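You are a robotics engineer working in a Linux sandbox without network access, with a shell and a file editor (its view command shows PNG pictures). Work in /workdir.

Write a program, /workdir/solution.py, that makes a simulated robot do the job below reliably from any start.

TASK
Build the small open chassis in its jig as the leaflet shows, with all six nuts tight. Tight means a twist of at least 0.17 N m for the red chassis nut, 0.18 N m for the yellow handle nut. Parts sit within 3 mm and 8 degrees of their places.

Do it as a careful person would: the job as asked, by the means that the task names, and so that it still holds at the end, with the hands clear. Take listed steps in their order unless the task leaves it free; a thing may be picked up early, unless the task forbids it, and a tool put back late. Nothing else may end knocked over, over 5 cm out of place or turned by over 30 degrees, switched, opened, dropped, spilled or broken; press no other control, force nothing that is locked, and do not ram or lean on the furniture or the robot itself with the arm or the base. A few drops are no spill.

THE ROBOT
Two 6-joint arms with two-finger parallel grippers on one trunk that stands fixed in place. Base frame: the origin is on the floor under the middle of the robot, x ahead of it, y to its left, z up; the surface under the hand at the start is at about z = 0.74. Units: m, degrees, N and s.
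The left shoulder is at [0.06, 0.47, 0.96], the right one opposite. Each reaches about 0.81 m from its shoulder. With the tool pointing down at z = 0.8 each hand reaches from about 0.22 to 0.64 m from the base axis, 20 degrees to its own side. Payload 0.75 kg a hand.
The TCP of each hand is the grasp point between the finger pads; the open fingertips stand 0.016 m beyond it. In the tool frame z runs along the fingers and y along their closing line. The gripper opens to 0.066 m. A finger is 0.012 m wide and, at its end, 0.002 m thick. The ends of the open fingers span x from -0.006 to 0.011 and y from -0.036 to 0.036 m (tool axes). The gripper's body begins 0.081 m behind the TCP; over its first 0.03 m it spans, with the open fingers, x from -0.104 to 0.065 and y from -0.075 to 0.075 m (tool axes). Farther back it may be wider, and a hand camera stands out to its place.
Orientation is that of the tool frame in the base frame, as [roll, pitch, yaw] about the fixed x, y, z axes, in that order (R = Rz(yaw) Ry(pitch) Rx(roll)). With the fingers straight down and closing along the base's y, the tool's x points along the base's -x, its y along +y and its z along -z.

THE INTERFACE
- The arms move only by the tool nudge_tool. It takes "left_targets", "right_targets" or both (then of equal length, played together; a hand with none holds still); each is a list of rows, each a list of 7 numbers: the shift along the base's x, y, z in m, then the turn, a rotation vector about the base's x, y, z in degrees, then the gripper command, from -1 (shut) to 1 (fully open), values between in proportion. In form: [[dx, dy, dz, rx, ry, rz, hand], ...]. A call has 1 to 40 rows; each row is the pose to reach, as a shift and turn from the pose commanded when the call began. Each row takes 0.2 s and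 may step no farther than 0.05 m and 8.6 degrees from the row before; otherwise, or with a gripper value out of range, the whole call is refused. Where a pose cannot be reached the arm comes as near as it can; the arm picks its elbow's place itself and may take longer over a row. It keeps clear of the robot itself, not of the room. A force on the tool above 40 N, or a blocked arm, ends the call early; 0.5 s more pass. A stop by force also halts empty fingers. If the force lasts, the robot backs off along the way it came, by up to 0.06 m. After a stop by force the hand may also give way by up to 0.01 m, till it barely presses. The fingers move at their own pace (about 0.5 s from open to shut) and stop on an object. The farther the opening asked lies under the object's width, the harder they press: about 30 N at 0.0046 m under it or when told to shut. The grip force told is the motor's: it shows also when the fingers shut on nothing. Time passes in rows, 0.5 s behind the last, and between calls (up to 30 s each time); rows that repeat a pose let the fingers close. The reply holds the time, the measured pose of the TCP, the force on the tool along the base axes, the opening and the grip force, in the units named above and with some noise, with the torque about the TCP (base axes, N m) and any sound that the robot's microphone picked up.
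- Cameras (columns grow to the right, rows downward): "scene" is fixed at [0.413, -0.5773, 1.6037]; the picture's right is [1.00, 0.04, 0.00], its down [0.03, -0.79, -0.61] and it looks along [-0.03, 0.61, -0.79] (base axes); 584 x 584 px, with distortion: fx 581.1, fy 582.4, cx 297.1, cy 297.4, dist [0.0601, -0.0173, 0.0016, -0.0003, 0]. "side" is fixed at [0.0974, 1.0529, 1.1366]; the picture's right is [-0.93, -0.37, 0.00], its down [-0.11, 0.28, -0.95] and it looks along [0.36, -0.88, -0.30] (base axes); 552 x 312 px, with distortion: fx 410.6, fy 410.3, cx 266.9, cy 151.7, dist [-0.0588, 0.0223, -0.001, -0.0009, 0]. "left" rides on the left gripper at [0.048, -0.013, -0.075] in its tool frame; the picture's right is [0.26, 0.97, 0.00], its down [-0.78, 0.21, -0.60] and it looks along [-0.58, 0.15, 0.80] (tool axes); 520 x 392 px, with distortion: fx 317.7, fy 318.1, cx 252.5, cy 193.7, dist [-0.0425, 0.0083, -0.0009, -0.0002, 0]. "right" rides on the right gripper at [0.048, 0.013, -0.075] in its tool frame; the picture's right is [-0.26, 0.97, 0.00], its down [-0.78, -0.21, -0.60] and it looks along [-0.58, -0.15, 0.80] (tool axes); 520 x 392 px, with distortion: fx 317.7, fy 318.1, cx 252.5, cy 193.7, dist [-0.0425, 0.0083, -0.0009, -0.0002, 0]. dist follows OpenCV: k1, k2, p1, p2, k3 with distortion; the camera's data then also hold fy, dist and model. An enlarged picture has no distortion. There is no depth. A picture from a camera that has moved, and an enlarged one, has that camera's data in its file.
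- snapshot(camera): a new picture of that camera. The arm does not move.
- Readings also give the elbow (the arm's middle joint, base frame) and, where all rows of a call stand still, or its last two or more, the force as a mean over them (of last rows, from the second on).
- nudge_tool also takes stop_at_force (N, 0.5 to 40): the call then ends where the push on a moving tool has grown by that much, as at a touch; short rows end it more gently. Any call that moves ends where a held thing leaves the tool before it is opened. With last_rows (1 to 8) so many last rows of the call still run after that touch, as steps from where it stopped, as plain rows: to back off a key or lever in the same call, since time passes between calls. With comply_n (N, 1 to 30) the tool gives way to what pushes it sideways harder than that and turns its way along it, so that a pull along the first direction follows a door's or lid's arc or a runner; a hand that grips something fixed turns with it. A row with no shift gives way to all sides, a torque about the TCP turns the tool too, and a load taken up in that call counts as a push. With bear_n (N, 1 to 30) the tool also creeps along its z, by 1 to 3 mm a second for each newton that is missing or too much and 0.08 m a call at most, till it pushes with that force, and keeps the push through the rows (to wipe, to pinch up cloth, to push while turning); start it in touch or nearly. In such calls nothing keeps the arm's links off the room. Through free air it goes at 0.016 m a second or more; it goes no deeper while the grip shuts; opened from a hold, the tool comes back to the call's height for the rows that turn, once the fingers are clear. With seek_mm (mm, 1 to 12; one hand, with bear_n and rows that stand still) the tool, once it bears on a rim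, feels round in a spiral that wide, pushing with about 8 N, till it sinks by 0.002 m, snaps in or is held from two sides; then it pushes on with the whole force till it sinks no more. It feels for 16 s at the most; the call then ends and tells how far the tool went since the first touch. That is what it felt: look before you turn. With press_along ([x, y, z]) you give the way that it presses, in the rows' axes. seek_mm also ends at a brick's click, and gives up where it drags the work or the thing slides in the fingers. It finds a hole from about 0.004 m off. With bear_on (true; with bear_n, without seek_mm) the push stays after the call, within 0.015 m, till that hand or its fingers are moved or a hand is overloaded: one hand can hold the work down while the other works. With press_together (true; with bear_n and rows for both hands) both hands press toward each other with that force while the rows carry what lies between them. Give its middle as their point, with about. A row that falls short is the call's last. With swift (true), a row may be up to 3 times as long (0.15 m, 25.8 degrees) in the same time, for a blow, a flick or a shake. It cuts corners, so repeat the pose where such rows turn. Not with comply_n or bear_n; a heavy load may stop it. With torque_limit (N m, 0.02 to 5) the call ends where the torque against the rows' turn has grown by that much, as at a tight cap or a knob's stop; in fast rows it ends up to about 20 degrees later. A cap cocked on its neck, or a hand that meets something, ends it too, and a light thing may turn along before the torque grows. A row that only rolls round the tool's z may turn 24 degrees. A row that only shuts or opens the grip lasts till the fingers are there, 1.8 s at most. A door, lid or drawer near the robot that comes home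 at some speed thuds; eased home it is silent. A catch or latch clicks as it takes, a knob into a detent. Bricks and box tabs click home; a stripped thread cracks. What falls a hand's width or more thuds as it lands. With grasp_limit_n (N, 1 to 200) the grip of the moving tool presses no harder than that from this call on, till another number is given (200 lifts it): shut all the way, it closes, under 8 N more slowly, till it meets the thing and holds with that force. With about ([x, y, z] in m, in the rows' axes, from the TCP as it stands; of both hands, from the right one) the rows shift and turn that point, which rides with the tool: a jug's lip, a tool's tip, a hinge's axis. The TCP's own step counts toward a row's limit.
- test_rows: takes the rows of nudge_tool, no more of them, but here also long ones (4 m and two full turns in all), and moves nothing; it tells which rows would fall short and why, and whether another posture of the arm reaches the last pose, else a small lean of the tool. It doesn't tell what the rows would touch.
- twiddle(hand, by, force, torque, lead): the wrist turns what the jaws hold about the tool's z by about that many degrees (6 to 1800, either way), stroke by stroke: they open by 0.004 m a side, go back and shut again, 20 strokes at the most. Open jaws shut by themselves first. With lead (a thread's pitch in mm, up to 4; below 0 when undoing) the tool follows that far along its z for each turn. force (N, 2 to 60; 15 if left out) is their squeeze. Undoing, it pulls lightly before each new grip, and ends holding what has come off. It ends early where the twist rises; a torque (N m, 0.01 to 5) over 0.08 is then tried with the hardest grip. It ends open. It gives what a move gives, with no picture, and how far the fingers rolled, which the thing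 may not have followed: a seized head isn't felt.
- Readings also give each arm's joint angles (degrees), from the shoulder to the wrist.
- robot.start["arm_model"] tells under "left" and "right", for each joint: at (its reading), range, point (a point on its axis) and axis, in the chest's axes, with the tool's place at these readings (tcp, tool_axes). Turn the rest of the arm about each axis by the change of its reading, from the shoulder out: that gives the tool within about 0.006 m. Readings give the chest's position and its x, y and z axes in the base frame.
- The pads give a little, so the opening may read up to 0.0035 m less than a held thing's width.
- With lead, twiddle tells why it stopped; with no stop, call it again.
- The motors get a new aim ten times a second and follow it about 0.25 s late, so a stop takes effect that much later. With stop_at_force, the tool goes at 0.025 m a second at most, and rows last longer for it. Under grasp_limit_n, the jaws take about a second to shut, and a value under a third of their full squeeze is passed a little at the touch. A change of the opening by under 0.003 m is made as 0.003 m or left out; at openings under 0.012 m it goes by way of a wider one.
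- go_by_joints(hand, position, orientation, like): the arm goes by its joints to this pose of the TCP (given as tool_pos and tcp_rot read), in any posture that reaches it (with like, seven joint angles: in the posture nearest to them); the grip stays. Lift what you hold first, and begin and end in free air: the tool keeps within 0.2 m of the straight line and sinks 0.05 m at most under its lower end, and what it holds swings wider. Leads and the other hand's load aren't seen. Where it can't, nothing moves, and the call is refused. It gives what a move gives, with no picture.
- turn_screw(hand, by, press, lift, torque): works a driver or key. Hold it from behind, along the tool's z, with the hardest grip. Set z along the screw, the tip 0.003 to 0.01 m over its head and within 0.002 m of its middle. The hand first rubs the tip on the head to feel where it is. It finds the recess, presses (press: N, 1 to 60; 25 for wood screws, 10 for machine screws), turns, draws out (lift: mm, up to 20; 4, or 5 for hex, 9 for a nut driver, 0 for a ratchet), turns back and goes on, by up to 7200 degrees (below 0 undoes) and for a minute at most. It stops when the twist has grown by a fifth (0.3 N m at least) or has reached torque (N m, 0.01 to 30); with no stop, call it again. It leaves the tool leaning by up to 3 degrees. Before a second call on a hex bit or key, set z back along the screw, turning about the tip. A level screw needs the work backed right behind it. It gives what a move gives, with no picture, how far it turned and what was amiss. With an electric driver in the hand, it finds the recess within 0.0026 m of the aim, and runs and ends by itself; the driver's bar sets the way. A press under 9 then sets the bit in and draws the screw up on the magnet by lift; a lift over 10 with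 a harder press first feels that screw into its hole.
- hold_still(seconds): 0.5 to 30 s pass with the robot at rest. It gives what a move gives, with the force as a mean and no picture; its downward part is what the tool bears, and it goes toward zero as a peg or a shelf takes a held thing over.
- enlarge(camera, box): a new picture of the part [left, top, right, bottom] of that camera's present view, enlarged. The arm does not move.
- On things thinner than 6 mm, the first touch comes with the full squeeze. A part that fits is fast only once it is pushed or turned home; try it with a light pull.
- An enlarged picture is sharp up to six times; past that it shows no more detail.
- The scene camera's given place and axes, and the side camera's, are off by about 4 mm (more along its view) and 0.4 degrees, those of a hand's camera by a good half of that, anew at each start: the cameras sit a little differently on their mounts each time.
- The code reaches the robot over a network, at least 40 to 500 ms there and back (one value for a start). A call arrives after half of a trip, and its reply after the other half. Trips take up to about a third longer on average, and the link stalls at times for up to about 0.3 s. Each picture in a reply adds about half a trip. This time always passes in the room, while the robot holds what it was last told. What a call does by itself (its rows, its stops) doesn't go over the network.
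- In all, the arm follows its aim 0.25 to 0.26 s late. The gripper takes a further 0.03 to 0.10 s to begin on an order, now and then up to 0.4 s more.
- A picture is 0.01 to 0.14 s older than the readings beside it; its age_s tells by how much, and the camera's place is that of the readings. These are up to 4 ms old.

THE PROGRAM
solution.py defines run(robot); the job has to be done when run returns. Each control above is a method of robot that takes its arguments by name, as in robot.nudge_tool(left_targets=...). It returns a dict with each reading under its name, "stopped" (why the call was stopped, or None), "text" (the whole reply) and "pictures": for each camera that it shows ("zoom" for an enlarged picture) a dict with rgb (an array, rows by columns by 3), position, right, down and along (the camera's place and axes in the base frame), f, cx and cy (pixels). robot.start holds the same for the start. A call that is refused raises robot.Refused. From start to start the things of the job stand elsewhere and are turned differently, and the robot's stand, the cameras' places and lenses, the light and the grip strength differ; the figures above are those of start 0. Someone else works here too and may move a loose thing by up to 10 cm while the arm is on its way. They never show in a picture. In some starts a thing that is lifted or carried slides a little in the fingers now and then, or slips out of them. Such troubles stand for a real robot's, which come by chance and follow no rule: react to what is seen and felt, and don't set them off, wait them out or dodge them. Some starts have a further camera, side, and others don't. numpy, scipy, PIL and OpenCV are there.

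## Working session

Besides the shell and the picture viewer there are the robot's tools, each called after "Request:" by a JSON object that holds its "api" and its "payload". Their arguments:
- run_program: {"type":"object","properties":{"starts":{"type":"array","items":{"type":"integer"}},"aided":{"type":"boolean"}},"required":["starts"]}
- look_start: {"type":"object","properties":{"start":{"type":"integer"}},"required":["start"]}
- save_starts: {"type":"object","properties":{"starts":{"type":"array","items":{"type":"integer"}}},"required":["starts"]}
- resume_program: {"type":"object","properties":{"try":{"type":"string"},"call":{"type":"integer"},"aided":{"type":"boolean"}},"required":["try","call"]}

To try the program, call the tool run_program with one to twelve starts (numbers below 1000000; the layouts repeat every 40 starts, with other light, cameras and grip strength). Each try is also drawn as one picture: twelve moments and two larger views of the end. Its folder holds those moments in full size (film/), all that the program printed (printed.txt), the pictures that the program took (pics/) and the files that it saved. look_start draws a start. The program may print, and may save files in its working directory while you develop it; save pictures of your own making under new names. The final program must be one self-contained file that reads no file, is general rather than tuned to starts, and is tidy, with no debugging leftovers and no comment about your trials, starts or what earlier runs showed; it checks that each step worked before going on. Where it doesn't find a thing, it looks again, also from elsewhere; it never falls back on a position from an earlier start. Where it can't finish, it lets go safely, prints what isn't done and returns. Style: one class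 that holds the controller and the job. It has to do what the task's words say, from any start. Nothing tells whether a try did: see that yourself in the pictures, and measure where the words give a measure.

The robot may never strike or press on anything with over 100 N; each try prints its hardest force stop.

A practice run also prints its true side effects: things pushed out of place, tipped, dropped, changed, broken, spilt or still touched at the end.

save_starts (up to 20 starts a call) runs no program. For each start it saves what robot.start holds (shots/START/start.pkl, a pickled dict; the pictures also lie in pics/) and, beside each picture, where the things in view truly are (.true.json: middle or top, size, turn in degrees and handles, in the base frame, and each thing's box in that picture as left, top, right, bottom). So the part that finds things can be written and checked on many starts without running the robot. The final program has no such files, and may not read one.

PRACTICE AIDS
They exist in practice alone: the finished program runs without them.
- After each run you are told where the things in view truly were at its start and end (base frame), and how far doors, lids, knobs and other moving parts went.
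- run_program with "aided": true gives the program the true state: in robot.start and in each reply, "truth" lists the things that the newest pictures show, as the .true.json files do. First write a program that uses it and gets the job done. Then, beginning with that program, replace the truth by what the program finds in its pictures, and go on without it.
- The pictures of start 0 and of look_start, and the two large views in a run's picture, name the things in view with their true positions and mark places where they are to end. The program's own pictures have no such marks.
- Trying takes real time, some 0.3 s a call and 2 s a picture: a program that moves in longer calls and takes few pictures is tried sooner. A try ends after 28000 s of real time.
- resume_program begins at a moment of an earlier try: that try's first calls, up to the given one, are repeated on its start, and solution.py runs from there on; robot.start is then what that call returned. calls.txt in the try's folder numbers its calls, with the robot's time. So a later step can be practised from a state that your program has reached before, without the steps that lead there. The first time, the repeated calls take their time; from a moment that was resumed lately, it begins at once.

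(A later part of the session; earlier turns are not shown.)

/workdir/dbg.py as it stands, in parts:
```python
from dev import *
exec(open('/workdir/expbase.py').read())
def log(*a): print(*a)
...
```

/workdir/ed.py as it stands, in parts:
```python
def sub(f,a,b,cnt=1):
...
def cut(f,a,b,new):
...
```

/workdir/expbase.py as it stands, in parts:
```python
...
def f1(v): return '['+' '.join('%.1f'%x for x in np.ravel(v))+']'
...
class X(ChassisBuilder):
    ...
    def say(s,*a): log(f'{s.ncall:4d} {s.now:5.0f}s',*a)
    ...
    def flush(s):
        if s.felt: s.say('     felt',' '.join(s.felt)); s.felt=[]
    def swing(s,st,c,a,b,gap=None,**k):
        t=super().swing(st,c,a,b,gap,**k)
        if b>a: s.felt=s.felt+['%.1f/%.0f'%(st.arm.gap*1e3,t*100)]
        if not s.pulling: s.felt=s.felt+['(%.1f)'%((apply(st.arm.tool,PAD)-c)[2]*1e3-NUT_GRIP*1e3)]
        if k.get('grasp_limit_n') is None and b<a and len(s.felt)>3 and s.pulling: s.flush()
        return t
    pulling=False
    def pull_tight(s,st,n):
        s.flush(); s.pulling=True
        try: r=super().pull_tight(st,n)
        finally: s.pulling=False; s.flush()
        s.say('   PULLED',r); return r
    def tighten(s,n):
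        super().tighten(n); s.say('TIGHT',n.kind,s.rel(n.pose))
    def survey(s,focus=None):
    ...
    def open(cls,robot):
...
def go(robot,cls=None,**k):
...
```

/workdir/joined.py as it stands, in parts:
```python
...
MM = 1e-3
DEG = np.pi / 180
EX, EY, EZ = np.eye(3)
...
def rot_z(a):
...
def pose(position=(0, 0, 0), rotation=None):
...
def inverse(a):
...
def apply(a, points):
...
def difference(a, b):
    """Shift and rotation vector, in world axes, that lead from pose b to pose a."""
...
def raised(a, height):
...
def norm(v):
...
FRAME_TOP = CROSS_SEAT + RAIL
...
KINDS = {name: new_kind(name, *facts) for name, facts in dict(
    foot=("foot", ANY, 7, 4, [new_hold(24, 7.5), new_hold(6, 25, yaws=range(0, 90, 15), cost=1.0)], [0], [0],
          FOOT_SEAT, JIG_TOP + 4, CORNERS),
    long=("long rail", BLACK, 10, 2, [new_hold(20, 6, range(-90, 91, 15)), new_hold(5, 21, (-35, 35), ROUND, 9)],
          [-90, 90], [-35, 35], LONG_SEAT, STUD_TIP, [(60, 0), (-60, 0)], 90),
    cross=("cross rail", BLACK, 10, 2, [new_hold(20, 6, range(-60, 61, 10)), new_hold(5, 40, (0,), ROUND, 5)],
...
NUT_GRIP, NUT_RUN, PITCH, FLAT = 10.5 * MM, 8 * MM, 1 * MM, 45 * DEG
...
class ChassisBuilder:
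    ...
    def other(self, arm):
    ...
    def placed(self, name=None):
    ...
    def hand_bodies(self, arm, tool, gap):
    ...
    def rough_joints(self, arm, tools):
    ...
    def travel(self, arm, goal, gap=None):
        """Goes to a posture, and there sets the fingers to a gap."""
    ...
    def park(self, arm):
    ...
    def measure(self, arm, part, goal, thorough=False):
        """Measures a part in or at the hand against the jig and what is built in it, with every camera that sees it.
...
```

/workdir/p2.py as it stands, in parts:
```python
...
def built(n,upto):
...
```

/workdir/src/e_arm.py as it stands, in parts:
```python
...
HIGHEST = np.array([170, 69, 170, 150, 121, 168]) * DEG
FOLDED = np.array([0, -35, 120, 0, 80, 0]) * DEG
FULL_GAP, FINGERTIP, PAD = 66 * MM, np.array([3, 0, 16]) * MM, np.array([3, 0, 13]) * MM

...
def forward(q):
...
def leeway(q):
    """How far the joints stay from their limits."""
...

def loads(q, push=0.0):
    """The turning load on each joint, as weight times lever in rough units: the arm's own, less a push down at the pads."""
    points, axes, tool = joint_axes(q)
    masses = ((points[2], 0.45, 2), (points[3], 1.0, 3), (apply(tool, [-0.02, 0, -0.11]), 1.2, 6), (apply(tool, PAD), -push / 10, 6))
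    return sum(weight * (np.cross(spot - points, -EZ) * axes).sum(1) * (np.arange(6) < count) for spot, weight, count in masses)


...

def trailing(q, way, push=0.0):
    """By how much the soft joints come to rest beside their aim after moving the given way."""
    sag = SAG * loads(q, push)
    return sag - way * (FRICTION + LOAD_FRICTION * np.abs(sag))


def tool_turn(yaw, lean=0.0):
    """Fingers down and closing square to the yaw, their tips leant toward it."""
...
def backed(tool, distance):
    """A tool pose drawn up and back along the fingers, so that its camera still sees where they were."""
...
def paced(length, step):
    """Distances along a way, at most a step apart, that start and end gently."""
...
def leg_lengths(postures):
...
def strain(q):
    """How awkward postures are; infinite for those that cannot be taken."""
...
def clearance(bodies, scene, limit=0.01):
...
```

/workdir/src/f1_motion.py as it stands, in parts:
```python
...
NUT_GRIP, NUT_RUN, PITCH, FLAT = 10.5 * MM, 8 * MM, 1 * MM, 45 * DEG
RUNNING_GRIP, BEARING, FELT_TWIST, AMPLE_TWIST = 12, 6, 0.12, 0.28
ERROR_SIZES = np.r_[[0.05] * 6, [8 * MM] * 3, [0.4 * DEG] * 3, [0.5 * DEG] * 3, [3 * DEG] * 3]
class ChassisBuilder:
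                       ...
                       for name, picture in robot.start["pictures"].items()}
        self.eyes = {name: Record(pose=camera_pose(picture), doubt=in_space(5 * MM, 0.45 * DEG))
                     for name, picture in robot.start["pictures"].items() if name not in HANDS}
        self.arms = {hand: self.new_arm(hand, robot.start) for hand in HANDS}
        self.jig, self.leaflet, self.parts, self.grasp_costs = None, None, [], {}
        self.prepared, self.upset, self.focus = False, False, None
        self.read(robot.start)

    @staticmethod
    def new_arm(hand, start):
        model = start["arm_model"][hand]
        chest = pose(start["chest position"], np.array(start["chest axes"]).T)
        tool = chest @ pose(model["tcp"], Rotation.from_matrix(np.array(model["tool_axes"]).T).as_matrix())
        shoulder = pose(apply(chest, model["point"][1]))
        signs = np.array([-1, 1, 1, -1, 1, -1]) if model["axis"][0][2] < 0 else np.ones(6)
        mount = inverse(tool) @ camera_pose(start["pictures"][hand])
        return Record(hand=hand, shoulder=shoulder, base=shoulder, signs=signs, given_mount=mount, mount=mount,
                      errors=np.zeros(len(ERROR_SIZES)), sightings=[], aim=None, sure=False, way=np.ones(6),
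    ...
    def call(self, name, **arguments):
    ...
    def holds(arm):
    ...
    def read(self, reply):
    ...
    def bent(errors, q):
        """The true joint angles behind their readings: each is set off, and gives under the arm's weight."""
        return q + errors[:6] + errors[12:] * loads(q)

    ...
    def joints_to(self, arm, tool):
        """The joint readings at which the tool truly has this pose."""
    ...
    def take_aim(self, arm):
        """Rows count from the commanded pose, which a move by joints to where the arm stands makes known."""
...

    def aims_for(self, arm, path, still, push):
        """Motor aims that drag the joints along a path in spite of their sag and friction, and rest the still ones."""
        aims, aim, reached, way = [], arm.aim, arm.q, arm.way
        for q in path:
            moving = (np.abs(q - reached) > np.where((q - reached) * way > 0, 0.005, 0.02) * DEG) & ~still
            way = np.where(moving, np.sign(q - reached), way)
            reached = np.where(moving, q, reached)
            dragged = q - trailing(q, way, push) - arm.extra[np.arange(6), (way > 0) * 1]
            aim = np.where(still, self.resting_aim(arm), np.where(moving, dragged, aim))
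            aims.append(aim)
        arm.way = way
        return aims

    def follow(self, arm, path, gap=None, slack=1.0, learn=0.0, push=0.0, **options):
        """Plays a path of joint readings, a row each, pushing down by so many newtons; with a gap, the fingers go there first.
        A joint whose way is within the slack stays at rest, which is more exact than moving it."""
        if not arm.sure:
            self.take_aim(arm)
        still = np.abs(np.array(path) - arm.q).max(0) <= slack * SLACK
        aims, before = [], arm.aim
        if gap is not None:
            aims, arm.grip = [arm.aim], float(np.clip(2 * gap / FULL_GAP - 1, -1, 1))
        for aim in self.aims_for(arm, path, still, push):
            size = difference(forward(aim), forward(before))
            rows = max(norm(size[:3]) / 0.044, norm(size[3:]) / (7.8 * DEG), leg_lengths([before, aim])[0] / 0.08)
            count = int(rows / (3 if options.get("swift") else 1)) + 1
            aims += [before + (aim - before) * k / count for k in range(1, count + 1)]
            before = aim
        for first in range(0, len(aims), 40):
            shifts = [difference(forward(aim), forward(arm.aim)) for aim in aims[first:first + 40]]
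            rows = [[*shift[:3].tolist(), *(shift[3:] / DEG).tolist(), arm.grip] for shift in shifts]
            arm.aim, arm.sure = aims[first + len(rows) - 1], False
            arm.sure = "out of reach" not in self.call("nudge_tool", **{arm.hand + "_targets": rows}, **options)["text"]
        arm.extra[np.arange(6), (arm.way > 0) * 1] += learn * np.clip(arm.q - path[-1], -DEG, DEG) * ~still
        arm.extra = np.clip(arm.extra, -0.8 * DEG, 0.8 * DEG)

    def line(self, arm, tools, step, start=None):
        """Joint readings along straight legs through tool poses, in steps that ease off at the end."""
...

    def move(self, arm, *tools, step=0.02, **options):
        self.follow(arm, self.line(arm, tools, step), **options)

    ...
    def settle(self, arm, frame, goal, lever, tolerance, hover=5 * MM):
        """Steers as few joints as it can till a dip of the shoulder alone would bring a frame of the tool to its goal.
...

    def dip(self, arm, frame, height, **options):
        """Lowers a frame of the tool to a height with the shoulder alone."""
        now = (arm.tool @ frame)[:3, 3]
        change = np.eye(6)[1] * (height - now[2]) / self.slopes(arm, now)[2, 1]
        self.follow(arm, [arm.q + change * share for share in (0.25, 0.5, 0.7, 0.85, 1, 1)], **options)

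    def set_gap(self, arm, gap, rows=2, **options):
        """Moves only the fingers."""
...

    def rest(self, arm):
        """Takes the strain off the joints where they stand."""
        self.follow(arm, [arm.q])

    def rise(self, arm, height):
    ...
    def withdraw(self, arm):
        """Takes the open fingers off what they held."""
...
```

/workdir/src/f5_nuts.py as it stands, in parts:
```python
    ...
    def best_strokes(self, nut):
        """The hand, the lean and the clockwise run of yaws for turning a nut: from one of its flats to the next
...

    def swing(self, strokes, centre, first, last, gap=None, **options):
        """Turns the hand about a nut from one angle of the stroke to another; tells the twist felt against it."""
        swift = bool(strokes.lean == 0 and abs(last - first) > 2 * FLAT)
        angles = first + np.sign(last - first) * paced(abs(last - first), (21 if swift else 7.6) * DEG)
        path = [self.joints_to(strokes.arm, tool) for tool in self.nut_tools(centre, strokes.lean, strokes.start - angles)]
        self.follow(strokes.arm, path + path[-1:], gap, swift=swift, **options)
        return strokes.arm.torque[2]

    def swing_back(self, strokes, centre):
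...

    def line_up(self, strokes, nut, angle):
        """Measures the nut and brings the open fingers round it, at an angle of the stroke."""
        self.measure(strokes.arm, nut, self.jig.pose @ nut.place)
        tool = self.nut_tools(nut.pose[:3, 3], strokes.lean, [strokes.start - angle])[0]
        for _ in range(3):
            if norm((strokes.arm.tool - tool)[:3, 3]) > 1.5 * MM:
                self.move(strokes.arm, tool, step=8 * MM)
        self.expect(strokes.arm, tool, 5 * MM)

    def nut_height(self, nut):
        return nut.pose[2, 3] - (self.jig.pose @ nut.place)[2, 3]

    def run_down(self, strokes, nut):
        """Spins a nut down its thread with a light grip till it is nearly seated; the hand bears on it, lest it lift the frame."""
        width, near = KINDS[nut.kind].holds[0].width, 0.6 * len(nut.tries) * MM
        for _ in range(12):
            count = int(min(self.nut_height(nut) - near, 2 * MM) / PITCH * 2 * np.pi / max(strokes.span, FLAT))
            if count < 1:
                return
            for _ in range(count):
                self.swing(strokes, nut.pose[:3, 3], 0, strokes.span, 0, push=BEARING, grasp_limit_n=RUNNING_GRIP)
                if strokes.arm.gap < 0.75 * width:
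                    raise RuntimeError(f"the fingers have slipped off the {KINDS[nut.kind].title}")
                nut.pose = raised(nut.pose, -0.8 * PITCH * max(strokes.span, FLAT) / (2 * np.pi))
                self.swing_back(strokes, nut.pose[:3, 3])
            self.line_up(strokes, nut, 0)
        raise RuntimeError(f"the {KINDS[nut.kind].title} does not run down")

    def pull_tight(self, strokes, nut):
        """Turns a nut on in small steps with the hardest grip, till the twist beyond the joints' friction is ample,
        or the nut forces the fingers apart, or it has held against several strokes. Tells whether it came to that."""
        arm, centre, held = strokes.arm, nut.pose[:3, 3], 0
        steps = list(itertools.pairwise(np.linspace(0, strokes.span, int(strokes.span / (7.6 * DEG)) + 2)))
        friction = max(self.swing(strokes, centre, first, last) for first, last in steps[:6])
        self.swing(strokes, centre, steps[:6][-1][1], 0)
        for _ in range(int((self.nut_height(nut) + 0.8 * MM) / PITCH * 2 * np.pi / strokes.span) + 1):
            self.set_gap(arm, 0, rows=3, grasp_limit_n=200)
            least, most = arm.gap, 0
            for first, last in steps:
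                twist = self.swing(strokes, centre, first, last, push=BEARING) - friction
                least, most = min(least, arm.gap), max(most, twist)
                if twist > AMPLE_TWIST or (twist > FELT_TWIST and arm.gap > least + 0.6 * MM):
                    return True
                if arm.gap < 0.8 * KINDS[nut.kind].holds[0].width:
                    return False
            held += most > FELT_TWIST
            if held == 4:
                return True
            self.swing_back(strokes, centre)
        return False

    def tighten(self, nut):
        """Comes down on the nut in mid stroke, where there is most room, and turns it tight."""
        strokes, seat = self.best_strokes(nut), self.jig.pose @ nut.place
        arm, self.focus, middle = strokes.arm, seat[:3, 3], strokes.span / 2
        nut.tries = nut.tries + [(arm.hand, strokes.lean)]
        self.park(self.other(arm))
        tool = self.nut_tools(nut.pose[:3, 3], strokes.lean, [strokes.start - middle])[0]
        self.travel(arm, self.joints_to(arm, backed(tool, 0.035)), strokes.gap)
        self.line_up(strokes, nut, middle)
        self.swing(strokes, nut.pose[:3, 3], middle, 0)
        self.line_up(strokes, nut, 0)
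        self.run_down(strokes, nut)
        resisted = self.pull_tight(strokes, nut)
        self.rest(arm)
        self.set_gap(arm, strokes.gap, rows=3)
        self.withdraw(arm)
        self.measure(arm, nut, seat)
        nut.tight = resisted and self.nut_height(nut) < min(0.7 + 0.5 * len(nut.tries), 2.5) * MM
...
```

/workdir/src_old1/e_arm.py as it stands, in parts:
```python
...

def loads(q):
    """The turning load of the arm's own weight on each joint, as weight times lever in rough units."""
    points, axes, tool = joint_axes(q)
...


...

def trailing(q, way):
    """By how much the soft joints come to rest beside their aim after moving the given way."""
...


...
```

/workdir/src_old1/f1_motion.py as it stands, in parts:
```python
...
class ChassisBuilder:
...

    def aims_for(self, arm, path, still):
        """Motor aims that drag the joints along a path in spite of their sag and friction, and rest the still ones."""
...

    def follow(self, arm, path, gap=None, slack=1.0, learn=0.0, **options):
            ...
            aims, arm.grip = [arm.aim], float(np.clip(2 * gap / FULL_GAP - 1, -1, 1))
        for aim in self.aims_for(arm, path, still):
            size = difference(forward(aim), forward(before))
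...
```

```bash
cd /workdir; cat ed.py build.py; cat src/f2_seeing.py src/f2b_survey.py
```

```text
def sub(f,a,b,cnt=1):
    s=open('/workdir/src/'+f).read(); assert a in s,(f,a); open('/workdir/src/'+f,'w').write(s.replace(a,b,cnt))
def cut(f,a,b,new):
    s=open('/workdir/src/'+f).read(); i=s.index(a); j=s.index(b,i) if b else len(s); open('/workdir/src/'+f,'w').write(s[:i]+new+s[j:])
#!/usr/bin/env python3
"""build.py [extra files]: joins src/*.py and the extras into solution.py"""
import glob,sys
parts=[open(f).read() for f in sorted(glob.glob('/workdir/src/*.py'))]
out=sys.argv[1:] and sys.argv[1].startswith('-o') and sys.argv.pop(1)[2:] or 'solution.py'
parts+=['\n\n'+open(f).read() for f in sys.argv[1:]]
open('/workdir/'+out,'w').write(''.join(parts))
    # ------------------------------------------------------------ seeing

    def other(self, arm):
        return self.arms[HANDS[arm.hand == "left"]]

    def arm_bodies(self, arm, q=None, gap=None):
        """The gripper, its camera, the upper arm and the forearm."""
        upper, fore, tool = (arm.base @ frame for frame in links(self.bent(arm.errors, arm.q if q is None else q)))
        shapes = draw_gripper(round((arm.gap if gap is None else gap) / MM)), CAMERA_SHAPES[arm.hand], *LINK_SHAPES
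        return [Record(shape=shape, pose=frame, blur=2 * MM) for shape, frame in zip(shapes, (tool, tool, upper, fore))]

    def screens(self):
        """The robot, as far as it can hide things."""
        return [body for arm in self.arms.values() for body in self.arm_bodies(arm)]

    def eye_of(self, camera):
        if camera in self.eyes:
            return self.eyes[camera]
        arm = self.arms[camera]
        return Record(pose=arm.tool @ arm.mount, q=arm.q, doubt=in_space(1.5 * MM, 0.25 * DEG))

    def window(self, camera, eye, points, margin):
        """The box of a camera's picture that holds the points with a margin round them, or None."""
        lens = self.lenses[camera]
        size = np.array(lens.rgb.shape[1::-1])
        pixels, depth = project(Record(eye=eye, f=lens.f, centre=lens.centre), points)
        room = (margin * lens.f / depth)[:, None]
        low, high = np.maximum((pixels - room).min(0), 0), np.minimum((pixels + room).max(0), size)
        if (high - low).min() < 8:
            return None
        span = np.ceil(size * np.clip(((high - low) / size).max(), 1 / 6, 1))
        corner = np.clip((low + high - span) / 2, 0, size - span).round()
        return [int(v) for v in (*corner, *(corner + span))]

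    def look(self, camera, points=None, margin=0.01, eye=None):
        """A new view from a camera, enlarged to the points if there are any."""
        eye = eye or self.eye_of(camera)
        whole = [0, 0, *self.lenses[camera].rgb.shape[1::-1]]
        box = whole if points is None else self.window(camera, eye, np.reshape(points, (-1, 3)), margin) or whole
        picture = next(iter(self.robot.enlarge(camera=camera, box=box)["pictures"].values()))
        if camera in self.arms:
            arm = self.arms[camera]
            tool = inverse(arm.shoulder) @ camera_pose(picture) @ inverse(arm.given_mount)
            arm.q = arm.q + np.linalg.lstsq(np.vstack([jacobian(arm.q), 0.02 * np.eye(6)]),
                                            np.r_[difference(tool, forward(arm.q)), np.zeros(6)], rcond=None)[0]
            self.update_tool(arm)
            eye.pose, eye.q = arm.tool @ arm.mount, arm.q
        return make_view(picture, eye, self.screens())

    def find_jig(self, camera):
        """Looks for the wooden plate; its pose then is the frame that all else is measured in."""
        xs, ys = np.arange(0.2, 0.8, 0.004), np.arange(-0.45, 0.55, 0.004)
        image, valid = plan_view(self.look(camera), TABLE + JIG_TOP * MM, xs, ys)
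        wood = (paint_match(WOOD, image) * valid).astype(np.float32)
        score = cv2.boxFilter(wood, -1, (61, 43)) * 2.4 - cv2.boxFilter(wood, -1, (73, 55)) * 1.6
        i, j = np.unravel_index(score.argmax(), score.shape)
        guess = pose([xs[i], ys[j], TABLE])
        view = self.look(camera, box_corners(new_body("jig", guess)), 0.03)
        tries = [new_body("jig", guess @ pose(shift, rot_z(yaw * DEG)))
                 for yaw in (0, -8, 8) for shift in level_grid((-0.02, 0, 0.02), (-0.02, 0, 0.02))]
        for jig in tries:
            fit_edges([view], [jig], [(jig, jig.pose, on_table(0.02, 0.2))], start=8 * MM)
        return max(tries, key=lambda jig: jig.match)

    def find_leaflet(self):
        """Fits the leaflet, which leans behind the jig and must not be touched."""
        views = [self.look(camera) for camera in self.eyes]
        tries = [new_body("leaflet", self.jig.pose @ pose(shift)) for shift in level_grid((0.11, 0.13), np.linspace(-0.08, 0.08, 11))]
        for leaflet in tries:
            fit_edges(views, [leaflet], [(leaflet, leaflet.pose, on_table(0.015, 1 * DEG))], start=8 * MM)
        self.leaflet = max(tries, key=lambda leaflet: leaflet.match)

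    def calibrate_mount(self, arm):
        """Finds how the hand's camera truly sits, from the fingers' edges."""
        eye = Record(pose=arm.mount)
        view = self.look(arm.hand)
        view.eye, view.screens = eye, []
        fingers = Record(shape=draw_gripper(round(arm.gap / MM, 1)), pose=np.eye(4))
        fit_edges([view], [fingers], [(eye, arm.given_mount, in_space(1.7 * MM, 0.15 * DEG))], start=4 * MM)
        if fingers.match > 0.3:
            arm.mount = eye.pose

    def viewing_tool(self, arm, spot, distance, yaw, lean):
        """The tool pose whose camera sees a spot from a distance, a little above the middle of its picture."""
        turn = tool_turn(yaw, lean)
        return pose(spot - turn @ apply(arm.mount, unit(np.array([0, -0.2, 1])) * distance), turn)

    def sight_jig(self, arm, doubt):
        """Measures the hand's camera against the jig and learns the arm's errors from it."""
        view = self.look(arm.hand, box_corners(self.jig), doubt + 0.01)
        eye, expected = view.eye, view.eye.pose
        if doubt > 0.01:
            aim_roughly(view, self.jig, doubt)
        fit_edges([view], [self.jig], [(eye, expected, in_space(0.02, 0.1))], start=6 * MM)
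        if eye.match > MATCHED:
            self.learn_sighting(arm, eye)

    def viewpoints(self, arm, spot, distances):
        """Postures, high and clear of the furniture, from which the hand's camera sees a spot; steep views first."""
        heading, scene, postures = np.arctan2(*(spot - arm.base[:3, 3])[1::-1]), obstacles(self.furniture()), []
        for lean, yaw, distance in itertools.product(range(-20, 46, 10), (0, -20, 20, -40, 40, -60, 60), distances):
            q = self.joints_to(arm, self.viewing_tool(arm, spot, distance, heading + yaw * DEG, lean * DEG))
            if leeway(q) > 8 * DEG and self.lowest(arm, q) > 0.15 and clearance(self.moving_bodies(arm, q), scene, 0.06) > 0.05:
                postures.append(q)
        return np.array(postures)

    def calibrate_arm(self, arm):
        """Sights the jig from five postures that are as unlike as can be."""
        postures = self.viewpoints(arm, self.jig.pose[:3, 3], (0.25, 0.3, 0.36))
        apart = -norm(postures - postures.mean(0))
        for count in range(9):
            q = postures[apart.argmax()]
            apart = np.minimum(apart, norm(postures - q)) if count else norm(postures - q)
            if self.route(arm, q):
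                self.travel(arm, q)
                self.sight_jig(arm, 0.04 if len(arm.sightings) < 2 else 8 * MM)
            if len(arm.sightings) >= 5:
                return
        raise RuntimeError(f"the {arm.hand} hand's camera does not find the jig")

    def calibrate_eyes(self):
        """Measures the fixed cameras against the jig."""
        for camera, eye in self.eyes.items():
            view = self.look(camera, box_corners(self.jig), 0.03)
            if camera != "scene":
                aim_roughly(view, self.jig, 0.02)
            self.fit([view], [], 4 * MM)
            eye.doubt = eye.covariance + in_space(0.3 * MM, 0.02 * DEG)

    # ------------------------------------------------------------ finding the parts

    def missing(self, name):
        return len(KINDS[name].places) - sum(part.kind == name for part in self.parts)

    def placed(self, name=None):
        return [part for part in self.standing() if part.place is not None and name in (None, part.kind)]

    def loose(self, name=None):
        return [part for part in self.standing() if part.place is None and name in (None, part.kind)]

    def open_places(self, name):
        return [place for place in KINDS[name].places if not any(part.place is place for part in self.placed(name))]

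    def forget(self, part):
        self.parts = [other for other in self.parts if other is not part]

    def over_jig(self, points):
        return (np.abs(apply(inverse(self.jig.pose), points)[..., :2]) < [0.09, 0.125]).all(-1)

    def table_spots(self, step):
        return apply(self.jig.pose, level_grid(np.arange(-0.225, 0.305, step), np.arange(-0.53, 0.53, step)))

    def masks(self, *left_out):
        """The known things, a little larger than they are, so that they hide their own edges from a search."""
        return [self.leaflet] + [Record(shape=part.shape, pose=part.pose, blur=1.5 * MM) for part in self.standing(*left_out)]

    def candidates(self, view, spots, toppled):
        """Where the view suggests that missing parts are; toppled ones may lie any way up, and on what is built."""
        spots = spots[in_picture(view, project(view, spots)[0], -60)]
        if not len(spots):
            return []
        maps, over = search_maps(view, view.f / np.median(project(view, spots)[1])), self.over_jig(spots)
        tops = [JIG_TOP] + [top for name, top in SHELVES if self.placed(name)]
        levels = [spots[~over]] + [spots[over] + EZ * top * MM for top in tops if toppled]
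        solids = world_solids([self.leaflet, *view.screens, *self.standing()])
        found = [part for name, kind in KINDS.items() if self.missing(name) for rest in kind.rests[:None if toppled else 1]
                 for level in levels for part in search(view, maps, name, rest, level, solids, self.missing(name) + 2)]
        for part in found:
            fit_edges([view], [part], [(part, part.pose, on_table(3 * MM, 4 * DEG))], [self.leaflet], 1.2 * MM)
        return [part for part in found if part.match > 0.4]

    def place_of(self, part):
        """The open place that a part sits in, or None; a nut may still have to be run down."""
        kind = KINDS[part.kind]
        for place in self.open_places(part.kind):
            off = inverse(self.jig.pose @ place) @ part.pose
            if (norm(off[:2, 3]) < 4.5 * MM and -SEATED < off[2, 3] < (NUT_RUN + MM if kind.nut else SEATED)
                    and tilt_of(off) < 6 * DEG and abs(wrap(yaw_of(off), 2 * np.pi / kind.turns)) < 7.6 * DEG):
                return place
        return None

    def adopt(self, candidates, views, least=FOUND):
        """Takes the candidates that the views agree on for parts, the surest first; they then explain their edges."""
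        distinct = []
        for part in sorted(candidates, key=lambda part: -part.match * part.seen / (part.seen + 20)):
            if all(other.kind != part.kind or norm(core_of(other) - core_of(part)) > 8 * MM
                   or norm(other.pose[:3, 2] - part.pose[:3, 2]) > 0.1 for other in distinct):
                part.worth, part.judged = np.inf, None
                distinct.append(part)
        while distinct:
            part = distinct.pop(int(np.argmax([part.worth for part in distinct])))
            if not self.missing(part.kind) or overlaps(part, [self.leaflet] + self.loose()):
                continue
            if part.judged == len(self.parts):
                part.place = self.place_of(part)
                self.parts.append(part)
                continue
            part.worth, part.judged = agreement(views, part, self.masks()), len(self.parts)
            if part.worth > least:
                distinct.append(part)

    def covered(self, part):
        """Whether a later part is built on over this one, which then cannot have left its place."""
        def spots(body):
            return apply(body.pose, np.vstack([KINDS[body.kind].holes, KINDS[body.kind].pegs]))[:, :2]
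        return part.place is not None and any(norm(spots(part)[:, None] - spots(other)).min() < 5 * MM
                                              for other in self.placed() if other.place[2, 3] > part.place[2, 3])

    def doubt_parts(self, parts, views):
        """Forgets those of the parts that the views should show plainly but do not."""
        for part in parts:
            others, matches = [self.leaflet] + self.standing(part), []
            for view in views:
                shown = len(visible_samples(view, part, world_solids([part, *others, *view.screens])).pick)
                if (view.f * MM / norm(view.eye.pose[:3, 3] - part.pose[:3, 3]) > 0.7
                        and shown > max(20, 0.6 * len(visible_samples(boundless(view), part, world_solids([part])).pick))):
                    matches.append(agreement([view], part, others, 4 * MM))
            if max(matches, default=1) < (MATCHED if part.place is None else 0.3):
                self.forget(part)

    def in_sight(self, view, spots):
        solids = world_solids([self.leaflet, *view.screens])
        return np.all([in_picture(view, project(view, points)[0], 10) & ~hidden(points, view.eye.pose[:3, 3], solids)
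                       for points in (spots, spots + EZ * 0.05)], axis=0)

    def look_round(self, camera, spot, span=0.16):
        return self.look(camera, spot + span * level_grid((-1, 1), (-1, 1)) + EZ * 0.03, 0.02)

    def overlook(self, spot, spots, wanted):
        """Takes a hand's camera to where it sees most of the wanted spots, and returns its view."""
        arm = min(self.arms.values(), key=lambda arm: (arm.held is not None, norm(arm.base[:3, 3] - spot)))
        self.park(self.other(arm))

        def worth(q):
            lens, eye = self.lenses[arm.hand], Record(pose=self.tool_at(arm, q) @ arm.mount)
            view = Record(eye=eye, f=lens.f, centre=lens.centre, rgb=lens.rgb, screens=self.arm_bodies(arm, q, FULL_GAP))
            return (wanted * np.minimum(0.4 / norm(spots - eye.pose[:3, 3]), 1) ** 4) @ self.in_sight(view, spots)
        postures = sorted(self.viewpoints(arm, spot, (0.3, 0.38)), key=worth, reverse=True)
        q = next((q for q in postures[:8] if self.route(arm, q)), None)
        if q is not None:
            self.travel(arm, q, FULL_GAP)
        return self.look_round(arm.hand, spot)

    def survey(self, focus=None):
        """Looks from ever new places till every part is found. A focus is where something went wrong."""
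        spots, fine = self.table_spots(0.02), self.table_spots(2.5 * MM)
        if focus is None:
            wanted = 1.0 - self.over_jig(spots)
            tiles = [apply(self.jig.pose, [x, side * y, 0]) for side in (-1, 1) for x, y in ((-0.07, 0.14), (-0.09, 0.4), (0.16, 0.38))]
            fresh = [self.look_round("scene", tile) for tile in tiles]
        else:
            focus = np.r_[focus[:2], TABLE]
            wanted = 0.02 + np.exp(-(norm(spots - focus) / 0.12) ** 2)
            fresh = [self.overlook(focus, spots, wanted)] + [self.look_round(camera, focus) for camera in self.eyes]
        wanted[hidden(spots - EZ * MM, self.leaflet.pose[:3, 3] + EZ * 10, world_solids([self.leaflet]))] = 0
        views, found = [], []
        for count in range(12):
            views += fresh
            self.doubt_parts([part for part in self.standing() if not self.covered(part)], fresh)
            toppled = focus is not None or count > 5
            for view in fresh:
                wanted[self.in_sight(view, spots)] *= 0.2
                found += self.candidates(view, fine, toppled)
            self.adopt(found + (self.askew(found, views) if toppled else []), views, FOUND - 0.01 * count)
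            if not any(self.missing(name) for name in KINDS):
                return
            spot = spots[(np.exp(-(norm(spots[:, None] - spots) / 0.08) ** 2) @ wanted).argmax()]
            fresh = [self.overlook(spot, spots, wanted), self.look_round("scene", spot)]
            wanted *= 1 - 0.5 * np.exp(-(norm(spots - spot) / 0.1) ** 2)

    def askew(self, found, views):
        """Further candidates: those found and those at the next open places, set free to shift and tilt."""
        guesses = [part for part in found if self.missing(part.kind)]
        guesses += [new_body(name, raised(self.jig.pose @ place, height)) for name in KINDS if self.missing(name)
                    for place in self.open_places(name) for height in np.arange(0, KINDS[name].depth + 5 * MM, 6 * MM)]
        parts = [new_body(guess.kind, guess.pose) for guess in guesses]
        for part in parts:
            fit_edges(views, [part], [(part, part.pose, in_space(5 * MM, 8 * DEG))], self.masks(), 5 * MM)
        return [part for part in parts if part.match > 0.4]
```

```bash
cd /workdir; cp -r src src_old2; cat > /tmp/e.py <<'EOF'
from ed import *
sub('f1_motion.py','''        for first in range(0, len(aims), 40):
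            shifts = [difference(forward(aim), forward(arm.aim)) for aim in aims[first:first + 40]]
            rows = [[*shift[:3].tolist(), *(shift[3:] / DEG).tolist(), arm.grip] for shift in shifts]
            arm.aim, arm.sure = aims[first + len(rows) - 1], False
            arm.sure = "out of reach" not in self.call("nudge_tool", **{arm.hand + "_targets": rows}, **options)["text"]
        arm.extra[np''','''        self.play(arm, aims, **options)
        arm.extra[np''')
sub('f1_motion.py','''    def follow(self, arm, path, gap=None, slack=1.0, learn=0.0, push=0.0, **options):
        """Plays a path of joint readings, a row each, pushing down by so many newtons; with a gap, the fingers go there first.
''','''    def play(self, arm, aims, **options):
        """Gives the motors these aims, a row each."""
        for first in range(0, len(aims), 40):
            shifts = [difference(forward(aim), forward(arm.aim)) for aim in aims[first:first + 40]]
            rows = [[*shift[:3].tolist(), *(shift[3:] / DEG).tolist(), arm.grip] for shift in shifts]
            arm.aim, arm.sure = aims[first + len(rows) - 1], False
            arm.sure = "out of reach" not in self.call("nudge_tool", **{arm.hand + "_targets": rows}, **options)["text"]

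    def follow(self, arm, path, slack=1.0, learn=0.0):
        """Plays a path of joint readings, a row each.
''')
sub('f1_motion.py','''        if gap is not None:
            aims, arm.grip = [arm.aim], float(np.clip(2 * gap / FULL_GAP - 1, -1, 1))
        for aim in self.aims_for(arm, path, still, push):''','''        for aim in self.aims_for(arm, path, still):''')
sub('f1_motion.py','''            rows = max(norm(size[:3]) / 0.044, norm(size[3:]) / (7.8 * DEG), leg_lengths([before, aim])[0] / 0.08)
            count = int(rows / (3 if options.get("swift") else 1)) + 1
''','''            count = int(max(norm(size[:3]) / 0.044, norm(size[3:]) / (7.8 * DEG), leg_lengths([before, aim])[0] / 0.08)) + 1
''')
sub('f1_motion.py','self.play(arm, aims, **options)\n        arm.extra','self.play(arm, aims)\n        arm.extra')
sub('f1_motion.py','def aims_for(self, arm, path, still, push)','def aims_for(self, arm, path, still)')
sub('f1_motion.py','trailing(q, way, push)','trailing(q, way)')
sub('f1_motion.py','''    def move(self, arm, *tools, step=0.02, **options):
        self.follow(arm, self.line(arm, tools, step), **options)''','''    def move(self, arm, *tools, step=0.02):
        self.follow(arm, self.line(arm, tools, step))''')
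sub('f1_motion.py','def dip(self, arm, frame, height, **options)','def dip(self, arm, frame, height)')
sub('f1_motion.py','0.85, 1, 1)], **options)','0.85, 1, 1)])')
sub('f1_motion.py','''    def rest(self, arm):
        """Takes the strain off the joints where they stand."""
        self.follow(arm, [arm.q])
''','''    def roll(self, arm, angle):
        """Turns only the last joint; all others keep their aims, and friction holds them still."""
        if not arm.sure:
            self.take_aim(arm)
        self.play(arm, arm.aim + np.outer(np.linspace(0, angle, int(abs(angle) / (22 * DEG)) + 2)[1:], np.eye(6)[5]))
        arm.way[5] = np.sign(angle)
''')
sub('f1_motion.py','RUNNING_GRIP, BEARING, FELT_TWIST, AMPLE_TWIST = 12, 6, 0.12, 0.28','''SPIN_HEIGHT, SPIN_GRIP, BEARING, FELT_TWIST, AMPLE_TWIST = 11 * MM, 3, 2 * MM, 0.12, 0.28
SPINS = np.array([(0, 315), (0, 135), (0, 45), (5, 90), (10, 45), (15, 45), (20, 34), (25, 30), (30, 30), (35, 30)]) * DEG''')
sub('e_arm.py','''def loads(q, push=0.0):
    """The turning load on each joint, as weight times lever in rough units: the arm's own, less a push down at the pads."""''','''def loads(q):
    """The turning load of the arm's weight on each joint, as weight times lever in rough units."""''')
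sub('e_arm.py',', (apply(tool, PAD), -push / 10, 6))',')')
sub('e_arm.py','def trailing(q, way, push=0.0)','def trailing(q, way)')
sub('e_arm.py','loads(q, push)','loads(q)')
sub('e_arm.py','FULL_GAP, FINGERTIP, PAD = 66 * MM, np.array([3, 0, 16]) * MM, np.array([3, 0, 13]) * MM','FULL_GAP, FINGERTIP, PAD, PIVOT = 66 * MM, np.array([3, 0, 16]) * MM, np.array([3, 0, 13]) * MM, EZ * 15 * MM')
sub('f5_nuts.py','''    @staticmethod
    def nut_tools(''','''    def nut_height(self, nut):
        return nut.pose[2, 3] - (self.jig.pose @ nut.place)[2, 3]

    def best_spin(self, nut):
        """The hand, the tool's turn and the stroke for spinning a nut by the wrist's roll alone.
        The tool stands as upright as the arm's reach allows; the more it leans, the shorter the strokes."""
        seat, scene, options = (self.jig.pose @ nut.place)[:3, 3], self.scene(nut), []
        for arm, (lean, span), yaw in itertools.product(self.arms.values(), SPINS, np.arange(0, 360, 10) * DEG):
            tool = pose(seat + EZ * SPIN_HEIGHT, tool_turn(yaw, lean)) @ pose(-PIVOT)
            q, above = self.rough_joints(arm, np.array([tool, backed(tool, 0.035)]))
            if abs(q[5]) + span / 2 < HIGHEST[5] and min(leeway(q), leeway(above)) > 8 * DEG:
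                cost = strain(q) + (lean / (14 * DEG)) ** 2 + 0.3 / span + nut.tries.count((arm.hand, lean))
                options.append(Record(cost=cost, arm=arm, lean=lean, span=span, tool=tool))
        for spin in sorted(options, key=lambda spin: spin.cost):
            rolls = np.linspace(-spin.span / 2, spin.span / 2, int(spin.span / (12 * DEG)) + 1)
            if all(clearance(self.hand_bodies(spin.arm, spin.tool @ pose(rotation=rot_z(roll)), self.wide(nut)), scene) > 3 * MM
                   for roll in rolls):
                return spin
        raise RuntimeError(f"no hand can spin the {KINDS[nut.kind].title}")

    @staticmethod
    def wide(nut):
        """The gap at which the fingers pass round a nut."""
        return KINDS[nut.kind].holds[0].width + 7 * MM

    def run_down(self, nut):
        """Spins a nut down its thread till it slips in a light grip. The arm stands still, lest it lift a foot out of its pocket."""
        spin, seat = self.best_spin(nut), self.jig.pose @ nut.place
        arm, pivot = spin.arm, pose(PIVOT)
        self.park(self.other(arm))
        self.travel(arm, self.joints_to(arm, backed(spin.tool, 0.035)), self.wide(nut))
        for first in (True, False):
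            self.measure(arm, nut, seat)
            goal = pose([*nut.pose[:2, 3], seat[2, 3] + SPIN_HEIGHT], spin.tool[:3, :3])
            if first:
                self.move(arm, raised(goal, 5 * MM) @ inverse(pivot), step=8 * MM)
            self.settle(arm, pivot, goal, 0, 0.5 * MM)
        self.dip(arm, pivot, goal[2, 3])
        self.roll(arm, -spin.span / 2)
        for _ in range(4):
            height = self.nut_height(nut)
            for _ in range(int((height + 0.2 * MM) / PITCH * 2 * np.pi / max(spin.span, FLAT)) + 1):
                self.set_gap(arm, 0, rows=1, grasp_limit_n=SPIN_GRIP)
                self.roll(arm, spin.span)
                self.set_gap(arm, self.wide(nut), rows=1)
                self.roll(arm, -spin.span)
            self.measure(arm, nut, seat)
            if not 0.8 * MM < self.nut_height(nut) < height - 0.3 * MM:
                break
        self.roll(arm, spin.span / 2)
        self.withdraw(arm)

    @staticmethod
    def nut_tools(''')
cut('f5_nuts.py','    def swing(self','    def line_up','''    def swing(self, strokes, centre, first, last, learn=0.0):
        """Turns the hand about a nut from one angle of the stroke to another; tells the twist felt against it."""
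        angles = first + np.sign(last - first) * paced(abs(last - first), 7.6 * DEG)
        path = [self.joints_to(strokes.arm, tool) for tool in self.nut_tools(centre, strokes.lean, strokes.start - angles)]
        self.follow(strokes.arm, path + path[-1:], learn=learn)
        return strokes.arm.torque[2]

''')
s=open('/workdir/src/f5_nuts.py').read()
i=s.rindex('    def nut_height'); j=s.index('    def pull_tight')
open('/workdir/src/f5_nuts.py','w').write(s[:i]+s[j:])
sub('f5_nuts.py','self.swing(strokes, centre, first, last, push=BEARING)','self.swing(strokes, centre - EZ * BEARING, first, last)')
sub('f5_nuts.py','            self.swing_back(strokes, centre)\n','            self.set_gap(arm, strokes.gap)\n            self.swing(strokes, centre, strokes.span, 0, learn=0.3)\n')
sub('f5_nuts.py','''        self.run_down(strokes, nut)
''','')
sub('f5_nuts.py','        self.rest(arm)\n','')
sub('f5_nuts.py','''        strokes, seat = self.best_strokes(nut), self.jig.pose @ nut.place
''','''        self.focus = nut.pose[:3, 3]
        if self.nut_height(nut) > 0.8 * MM:
            self.run_down(nut)
        strokes, seat = self.best_strokes(nut), self.jig.pose @ nut.place
''')
EOF
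PYTHONPATH=. python3 /tmp/e.py; grep -n "swift\|push\|, gap=\|options" src/*.py | grep -v "push_home\|options.append\|options, \|options = \|sorted(options" ; cat devtools.py | head -40
```

```text
src/d_vision.py:171:                push = (np.c_[samples.normal, -tilt] * samples.scale[:, None]) @ eye.pose[:3, :3].T
src/d_vision.py:175:                rows = np.hstack([sign * np.c_[push, np.cross(world - thing.pose[:3, 3], push)] for thing, sign in free])
src/f1_motion.py:137:    def play(self, arm, aims, **options):
src/f1_motion.py:143:            arm.sure = "out of reach" not in self.call("nudge_tool", **{arm.hand + "_targets": rows}, **options)["text"]
src/f1_motion.py:206:    def set_gap(self, arm, gap, rows=2, **options):
src/f1_motion.py:209:        self.call("nudge_tool", **{arm.hand + "_targets": [[0, 0, 0, 0, 0, 0, arm.grip]] * rows}, **options)
src/f2_seeing.py:6:    def arm_bodies(self, arm, q=None, gap=None):
src/f3_planning.py:74:            options += [(least[grasp], source, target, hand, grasp) for grasp in np.nonzero(least < bound)[0]]
src/f3_planning.py:101:        spread = [options[k] for k in np.argsort(np.arange(len(options)) * 0.618034 % 1)]
src/f3_planning.py:147:        def options():
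src/f3_planning.py:154:        for stops in options():
src/f4_handling.py:25:    def travel(self, arm, goal, gap=None):
src/f5_nuts.py:81:                    best = Record(worth=worth, arm=arm, lean=lean, gap=gap, start=-step * (tight[k] + 1), span=span)
import pickle,glob,sys,time,json,os
sys.path.insert(0,'/workdir')
from util import tile, plot
np.set_printoptions(precision=2,suppress=True,linewidth=200)
U6=np.array([1e3]*3+[1/DEG]*3)
def undist(p):
    if p.get('dist') is None: return p
    K=np.array([[p['f'],0,p['cx']],[0,p['fy'],p['cy']],[0,0,1]]); K2=K.copy(); K2[1,1]=p['f']
    q=dict(p); q['rgb']=cv2.undistort(p['rgb'],K,np.array(p['dist']),None,K2); q['dist']=None; return q
def overlay(view,sets,k=1):
    im=cv2.resize(view.rgb,None,fx=k,fy=k,interpolation=cv2.INTER_CUBIC)
    for s in sets:
        if s.view is not view: continue
        px=(project(view,apply(s.body.pose,s.local))[0]+0.5)*k-0.5
        for p,t in zip(px,getattr(s,'trust',np.ones(len(px)))):
            cv2.circle(im,(int(round(p[0]*16)),int(round(p[1]*16))),10,(0,255,0) if t>0.4 else (255,0,255),-1,cv2.LINE_AA,4)
    return im
NAMES={'chassis foot':'foot','long black rail':'long','black cross rail':'cross','silver upright':'upright','blue board carrier':'carrier','orange carrying handle':'handle','red chassis nut':'red','yellow handle nut':'yellow'}
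def true_bodies(things):
    return [new_body(NAMES[t['name']],pose([*t['centre'][:2],0.74],rot_z(t['yaw']*DEG))) for t in things if t['name'] in NAMES]
_logf=[None]
def log(*a):
    if _logf[0] is None: _logf[0]=open('log.txt','w')
    print(*a,file=_logf[0],flush=True)
```

```bash
cd /workdir; cat p6.py dev.py; python3 - <<'EOF'
import re
s=open('expbase.py').read()
i=s.index('    def swing(s,st'); j=s.index('    pulling=False')
s=s[:i]+'''    def swing(s,st,c,a,b,**k):
        t=super().swing(st,c,a,b,**k)
        if b>a: s.felt=s.felt+['%.1f/%.0f'%(st.arm.gap*1e3,t*100)+('(%.0f)'%((apply(st.arm.tool,PAD)-c)[2]*1e3-NUT_GRIP*1e3) if st.arm.grip<-0.99 else '')]
        if b<a and len(s.felt)>3 and s.pulling: s.flush()
        return t
    def best_spin(s,n):
        t=time.process_time(); b=super().best_spin(n); s.say('SPIN',b.arm.hand,'lean %.0f'%(b.lean/DEG),round(b.span/DEG),f1(s.joints_to(b.arm,b.tool)/DEG),f'{time.process_time()-t:.1f}s'); return b
    def roll(s,arm,a):
        super().roll(arm,a)
        if a>0: s.felt=s.felt+['%.1f/%.0f'%(arm.gap*1e3,-arm.torque@arm.tool[:3,2]*100)]
        p=apply(arm.tool,PIVOT)*1e3
        if norm(p-getattr(s,'piv',0))>0.7: s.piv=p; s.felt=s.felt+[f1(p-s.jig.pose[:3,3]*1e3-EZ*FRAME_TOP)]
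'''+s[j:]
open('expbase.py','w').write(s)
EOF
```

```text
from p2 import *
for n in map(int,sys.argv[1:]):
    s=built(n,None); s2=built(n,('carrier',0)); out=[]; t=time.time()
    for w,kind in ((s2,'red'),(s,'yellow')):
        for nut in w.placed(kind):
            b=w.best_strokes(nut); out.append(f'{b.arm.hand[0]}{b.lean/DEG:.0f}:{b.start/DEG:.0f}/{b.span/DEG:.0f}({b.worth/DEG:.0f})')
    print(n,' '.join(out),round(time.time()-t))
import pickle,glob,sys,time
sys.path.insert(0,'/workdir')
exec(compile(''.join(open(f).read() for f in sorted(glob.glob('/workdir/src/*.py'))),'/workdir/joined.py','exec'))
open('/workdir/joined.py','w').write(''.join(open(f).read() for f in sorted(glob.glob('/workdir/src/*.py'))))
exec(open('/workdir/devtools.py').read())
```

```bash
cd /workdir; cat > p7.py <<'EOF'
from p2 import *
for n in map(int,sys.argv[1:]):
    s=built(n,None); s2=built(n,('carrier',0)); out=[]; t=time.time()
    for w,kind in ((s2,'red'),(s,'yellow')):
        for nut in w.placed(kind):
            try: b=w.best_spin(nut); q=w.joints_to(b.arm,b.tool)/DEG; out.append(f'{b.arm.hand[0]}{b.lean/DEG:.0f}/{b.span/DEG:.0f}(q3 {q[2]:.0f} q6 {q[5]:.0f})')
            except RuntimeError: out.append('NONE')
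    print(n,' '.join(out),round(time.time()-t))
EOF
export OMP_NUM_THREADS=1; ls shots; (python3 p7.py 0 1 2 3 4 5 6 7 8 9 > /tmp/a &  python3 p7.py 10 11 12 13 14 15 16 17 18 19 > /tmp/b; wait); cat /tmp/a /tmp/b
```

```text
0
1
10
11
12
13
14
15
16
17
18
19
2
3
4
5
6
7
8
9
0 l0/315(q3 68 q6 4) l15/45(q3 41 q6 34) l0/315(q3 101 q6 -4) l0/315(q3 61 q6 1) l0/315(q3 81 q6 0) l10/45(q3 53 q6 -6) 1
1 l0/315(q3 67 q6 4) l15/45(q3 41 q6 34) l0/315(q3 100 q6 -3) l0/315(q3 61 q6 1) l0/315(q3 81 q6 1) l10/45(q3 53 q6 -5) 1
2 l10/45(q3 48 q6 12) r10/45(q3 50 q6 -13) l0/315(q3 71 q6 3) r0/315(q3 73 q6 -3) l5/90(q3 55 q6 -3) r0/315(q3 47 q6 2) 0
3 l5/90(q3 52 q6 -5) r20/34(q3 48 q6 -23) l0/315(q3 83 q6 -3) r0/315(q3 55 q6 0) l0/315(q3 60 q6 2) r10/45(q3 47 q6 -5) 0
4 l0/315(q3 59 q6 1) r5/90(q3 47 q6 4) l0/315(q3 90 q6 1) r0/315(q3 75 q6 3) l0/315(q3 72 q6 -4) r0/315(q3 53 q6 -2) 0
5 l0/315(q3 69 q6 5) l15/45(q3 45 q6 35) l0/315(q3 102 q6 -2) l0/315(q3 64 q6 2) l0/315(q3 83 q6 2) l5/90(q3 46 q6 -4) 0
6 l0/315(q3 56 q6 1) l25/30(q3 47 q6 24) l0/315(q3 93 q6 3) l5/90(q3 54 q6 -1) l0/315(q3 72 q6 -3) l15/45(q3 46 q6 4) 0
7 l20/34(q3 48 q6 23) r5/90(q3 54 q6 5) l0/315(q3 54 q6 -0) r0/315(q3 83 q6 3) l10/45(q3 46 q6 4) r0/315(q3 61 q6 -2) 0
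8 l0/315(q3 51 q6 -1) r5/90(q3 54 q6 2) l0/315(q3 85 q6 -0) r0/315(q3 80 q6 2) l0/315(q3 65 q6 5) r0/315(q3 59 q6 -3) 1
9 l5/90(q3 48 q6 -5) r20/34(q3 44 q6 -24) l0/315(q3 80 q6 -2) r0/315(q3 52 q6 -0) l0/315(q3 57 q6 2) r10/45(q3 43 q6 -5) 1
10 l0/315(q3 73 q6 -3) l15/45(q3 42 q6 27) l0/315(q3 102 q6 -2) l0/315(q3 56 q6 4) l0/315(q3 84 q6 3) l10/45(q3 51 q6 -1) 1
11 l5/90(q3 53 q6 -5) r20/34(q3 42 q6 -35) l0/315(q3 83 q6 -3) r0/315(q3 54 q6 -0) l0/315(q3 61 q6 2) r10/45(q3 45 q6 -5) 0
12 l5/90(q3 44 q6 3) NONE l0/315(q3 81 q6 -4) l10/45(q3 47 q6 2) l0/315(q3 56 q6 -0) l25/30(q3 49 q6 -6) 0
13 l25/30(q3 48 q6 34) r25/30(q3 48 q6 -34) l0/315(q3 53 q6 -2) r0/315(q3 53 q6 3) l15/45(q3 53 q6 2) r15/45(q3 53 q6 -1) 0
14 l0/315(q3 64 q6 4) r10/45(q3 44 q6 -16) l0/315(q3 95 q6 5) r0/315(q3 64 q6 -5) l0/315(q3 77 q6 -1) r5/90(q3 49 q6 0) 0
15 l25/30(q3 48 q6 34) r20/34(q3 39 q6 -31) l0/315(q3 53 q6 -3) r0/315(q3 55 q6 2) l15/45(q3 52 q6 1) r10/45(q3 44 q6 -2) 0
16 l0/315(q3 76 q6 -4) l15/45(q3 48 q6 27) l0/315(q3 104 q6 -3) l0/315(q3 60 q6 3) l0/315(q3 87 q6 2) l5/90(q3 44 q6 -2) 0
17 l0/315(q3 54 q6 -4) l20/34(q3 38 q6 27) l0/315(q3 93 q6 0) l0/315(q3 51 q6 4) l0/315(q3 71 q6 3) l15/45(q3 52 q6 -2) 0
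18 l0/315(q3 65 q6 3) r10/45(q3 46 q6 -5) l0/315(q3 95 q6 4) r0/315(q3 65 q6 5) l0/315(q3 77 q6 -1) r5/90(q3 51 q6 -0) 0
19 l10/45(q3 45 q6 -12) r35/30(q3 42 q6 -47) l0/315(q3 74 q6 2) r10/45(q3 52 q6 -3) l0/315(q3 46 q6 -4) r20/34(q3 43 q6 5) 0
```

```bash
cd /workdir; cat > e13.py <<'EOF'
class Y(X):
    nroll=0
    def run_down(s,n): s.nroll=0; s.nut=n; super().run_down(n)
    def set_gap(s,arm,gap,rows=2,**k):
        t=s.now; super().set_gap(arm,gap,rows,**k)
        if rows==1 and s.nroll<6: s.flush(); s.say('gap %.1f sq %.1f t %.1f'%(arm.gap*1e3,arm.squeeze,s.now-t)); s.measure(arm,s.nut,s.jig.pose@s.nut.place)
    def roll(s,arm,a):
        super().roll(arm,a); s.nroll+=1
        if a>0 and s.nroll<6: s.measure(arm,s.nut,s.jig.pose@s.nut.place)
def run(robot): go(robot,Y,MAXSET=1,until='red')
EOF
python3 build.py devtools.py expbase.py e13.py
```

```text
(no output)
```

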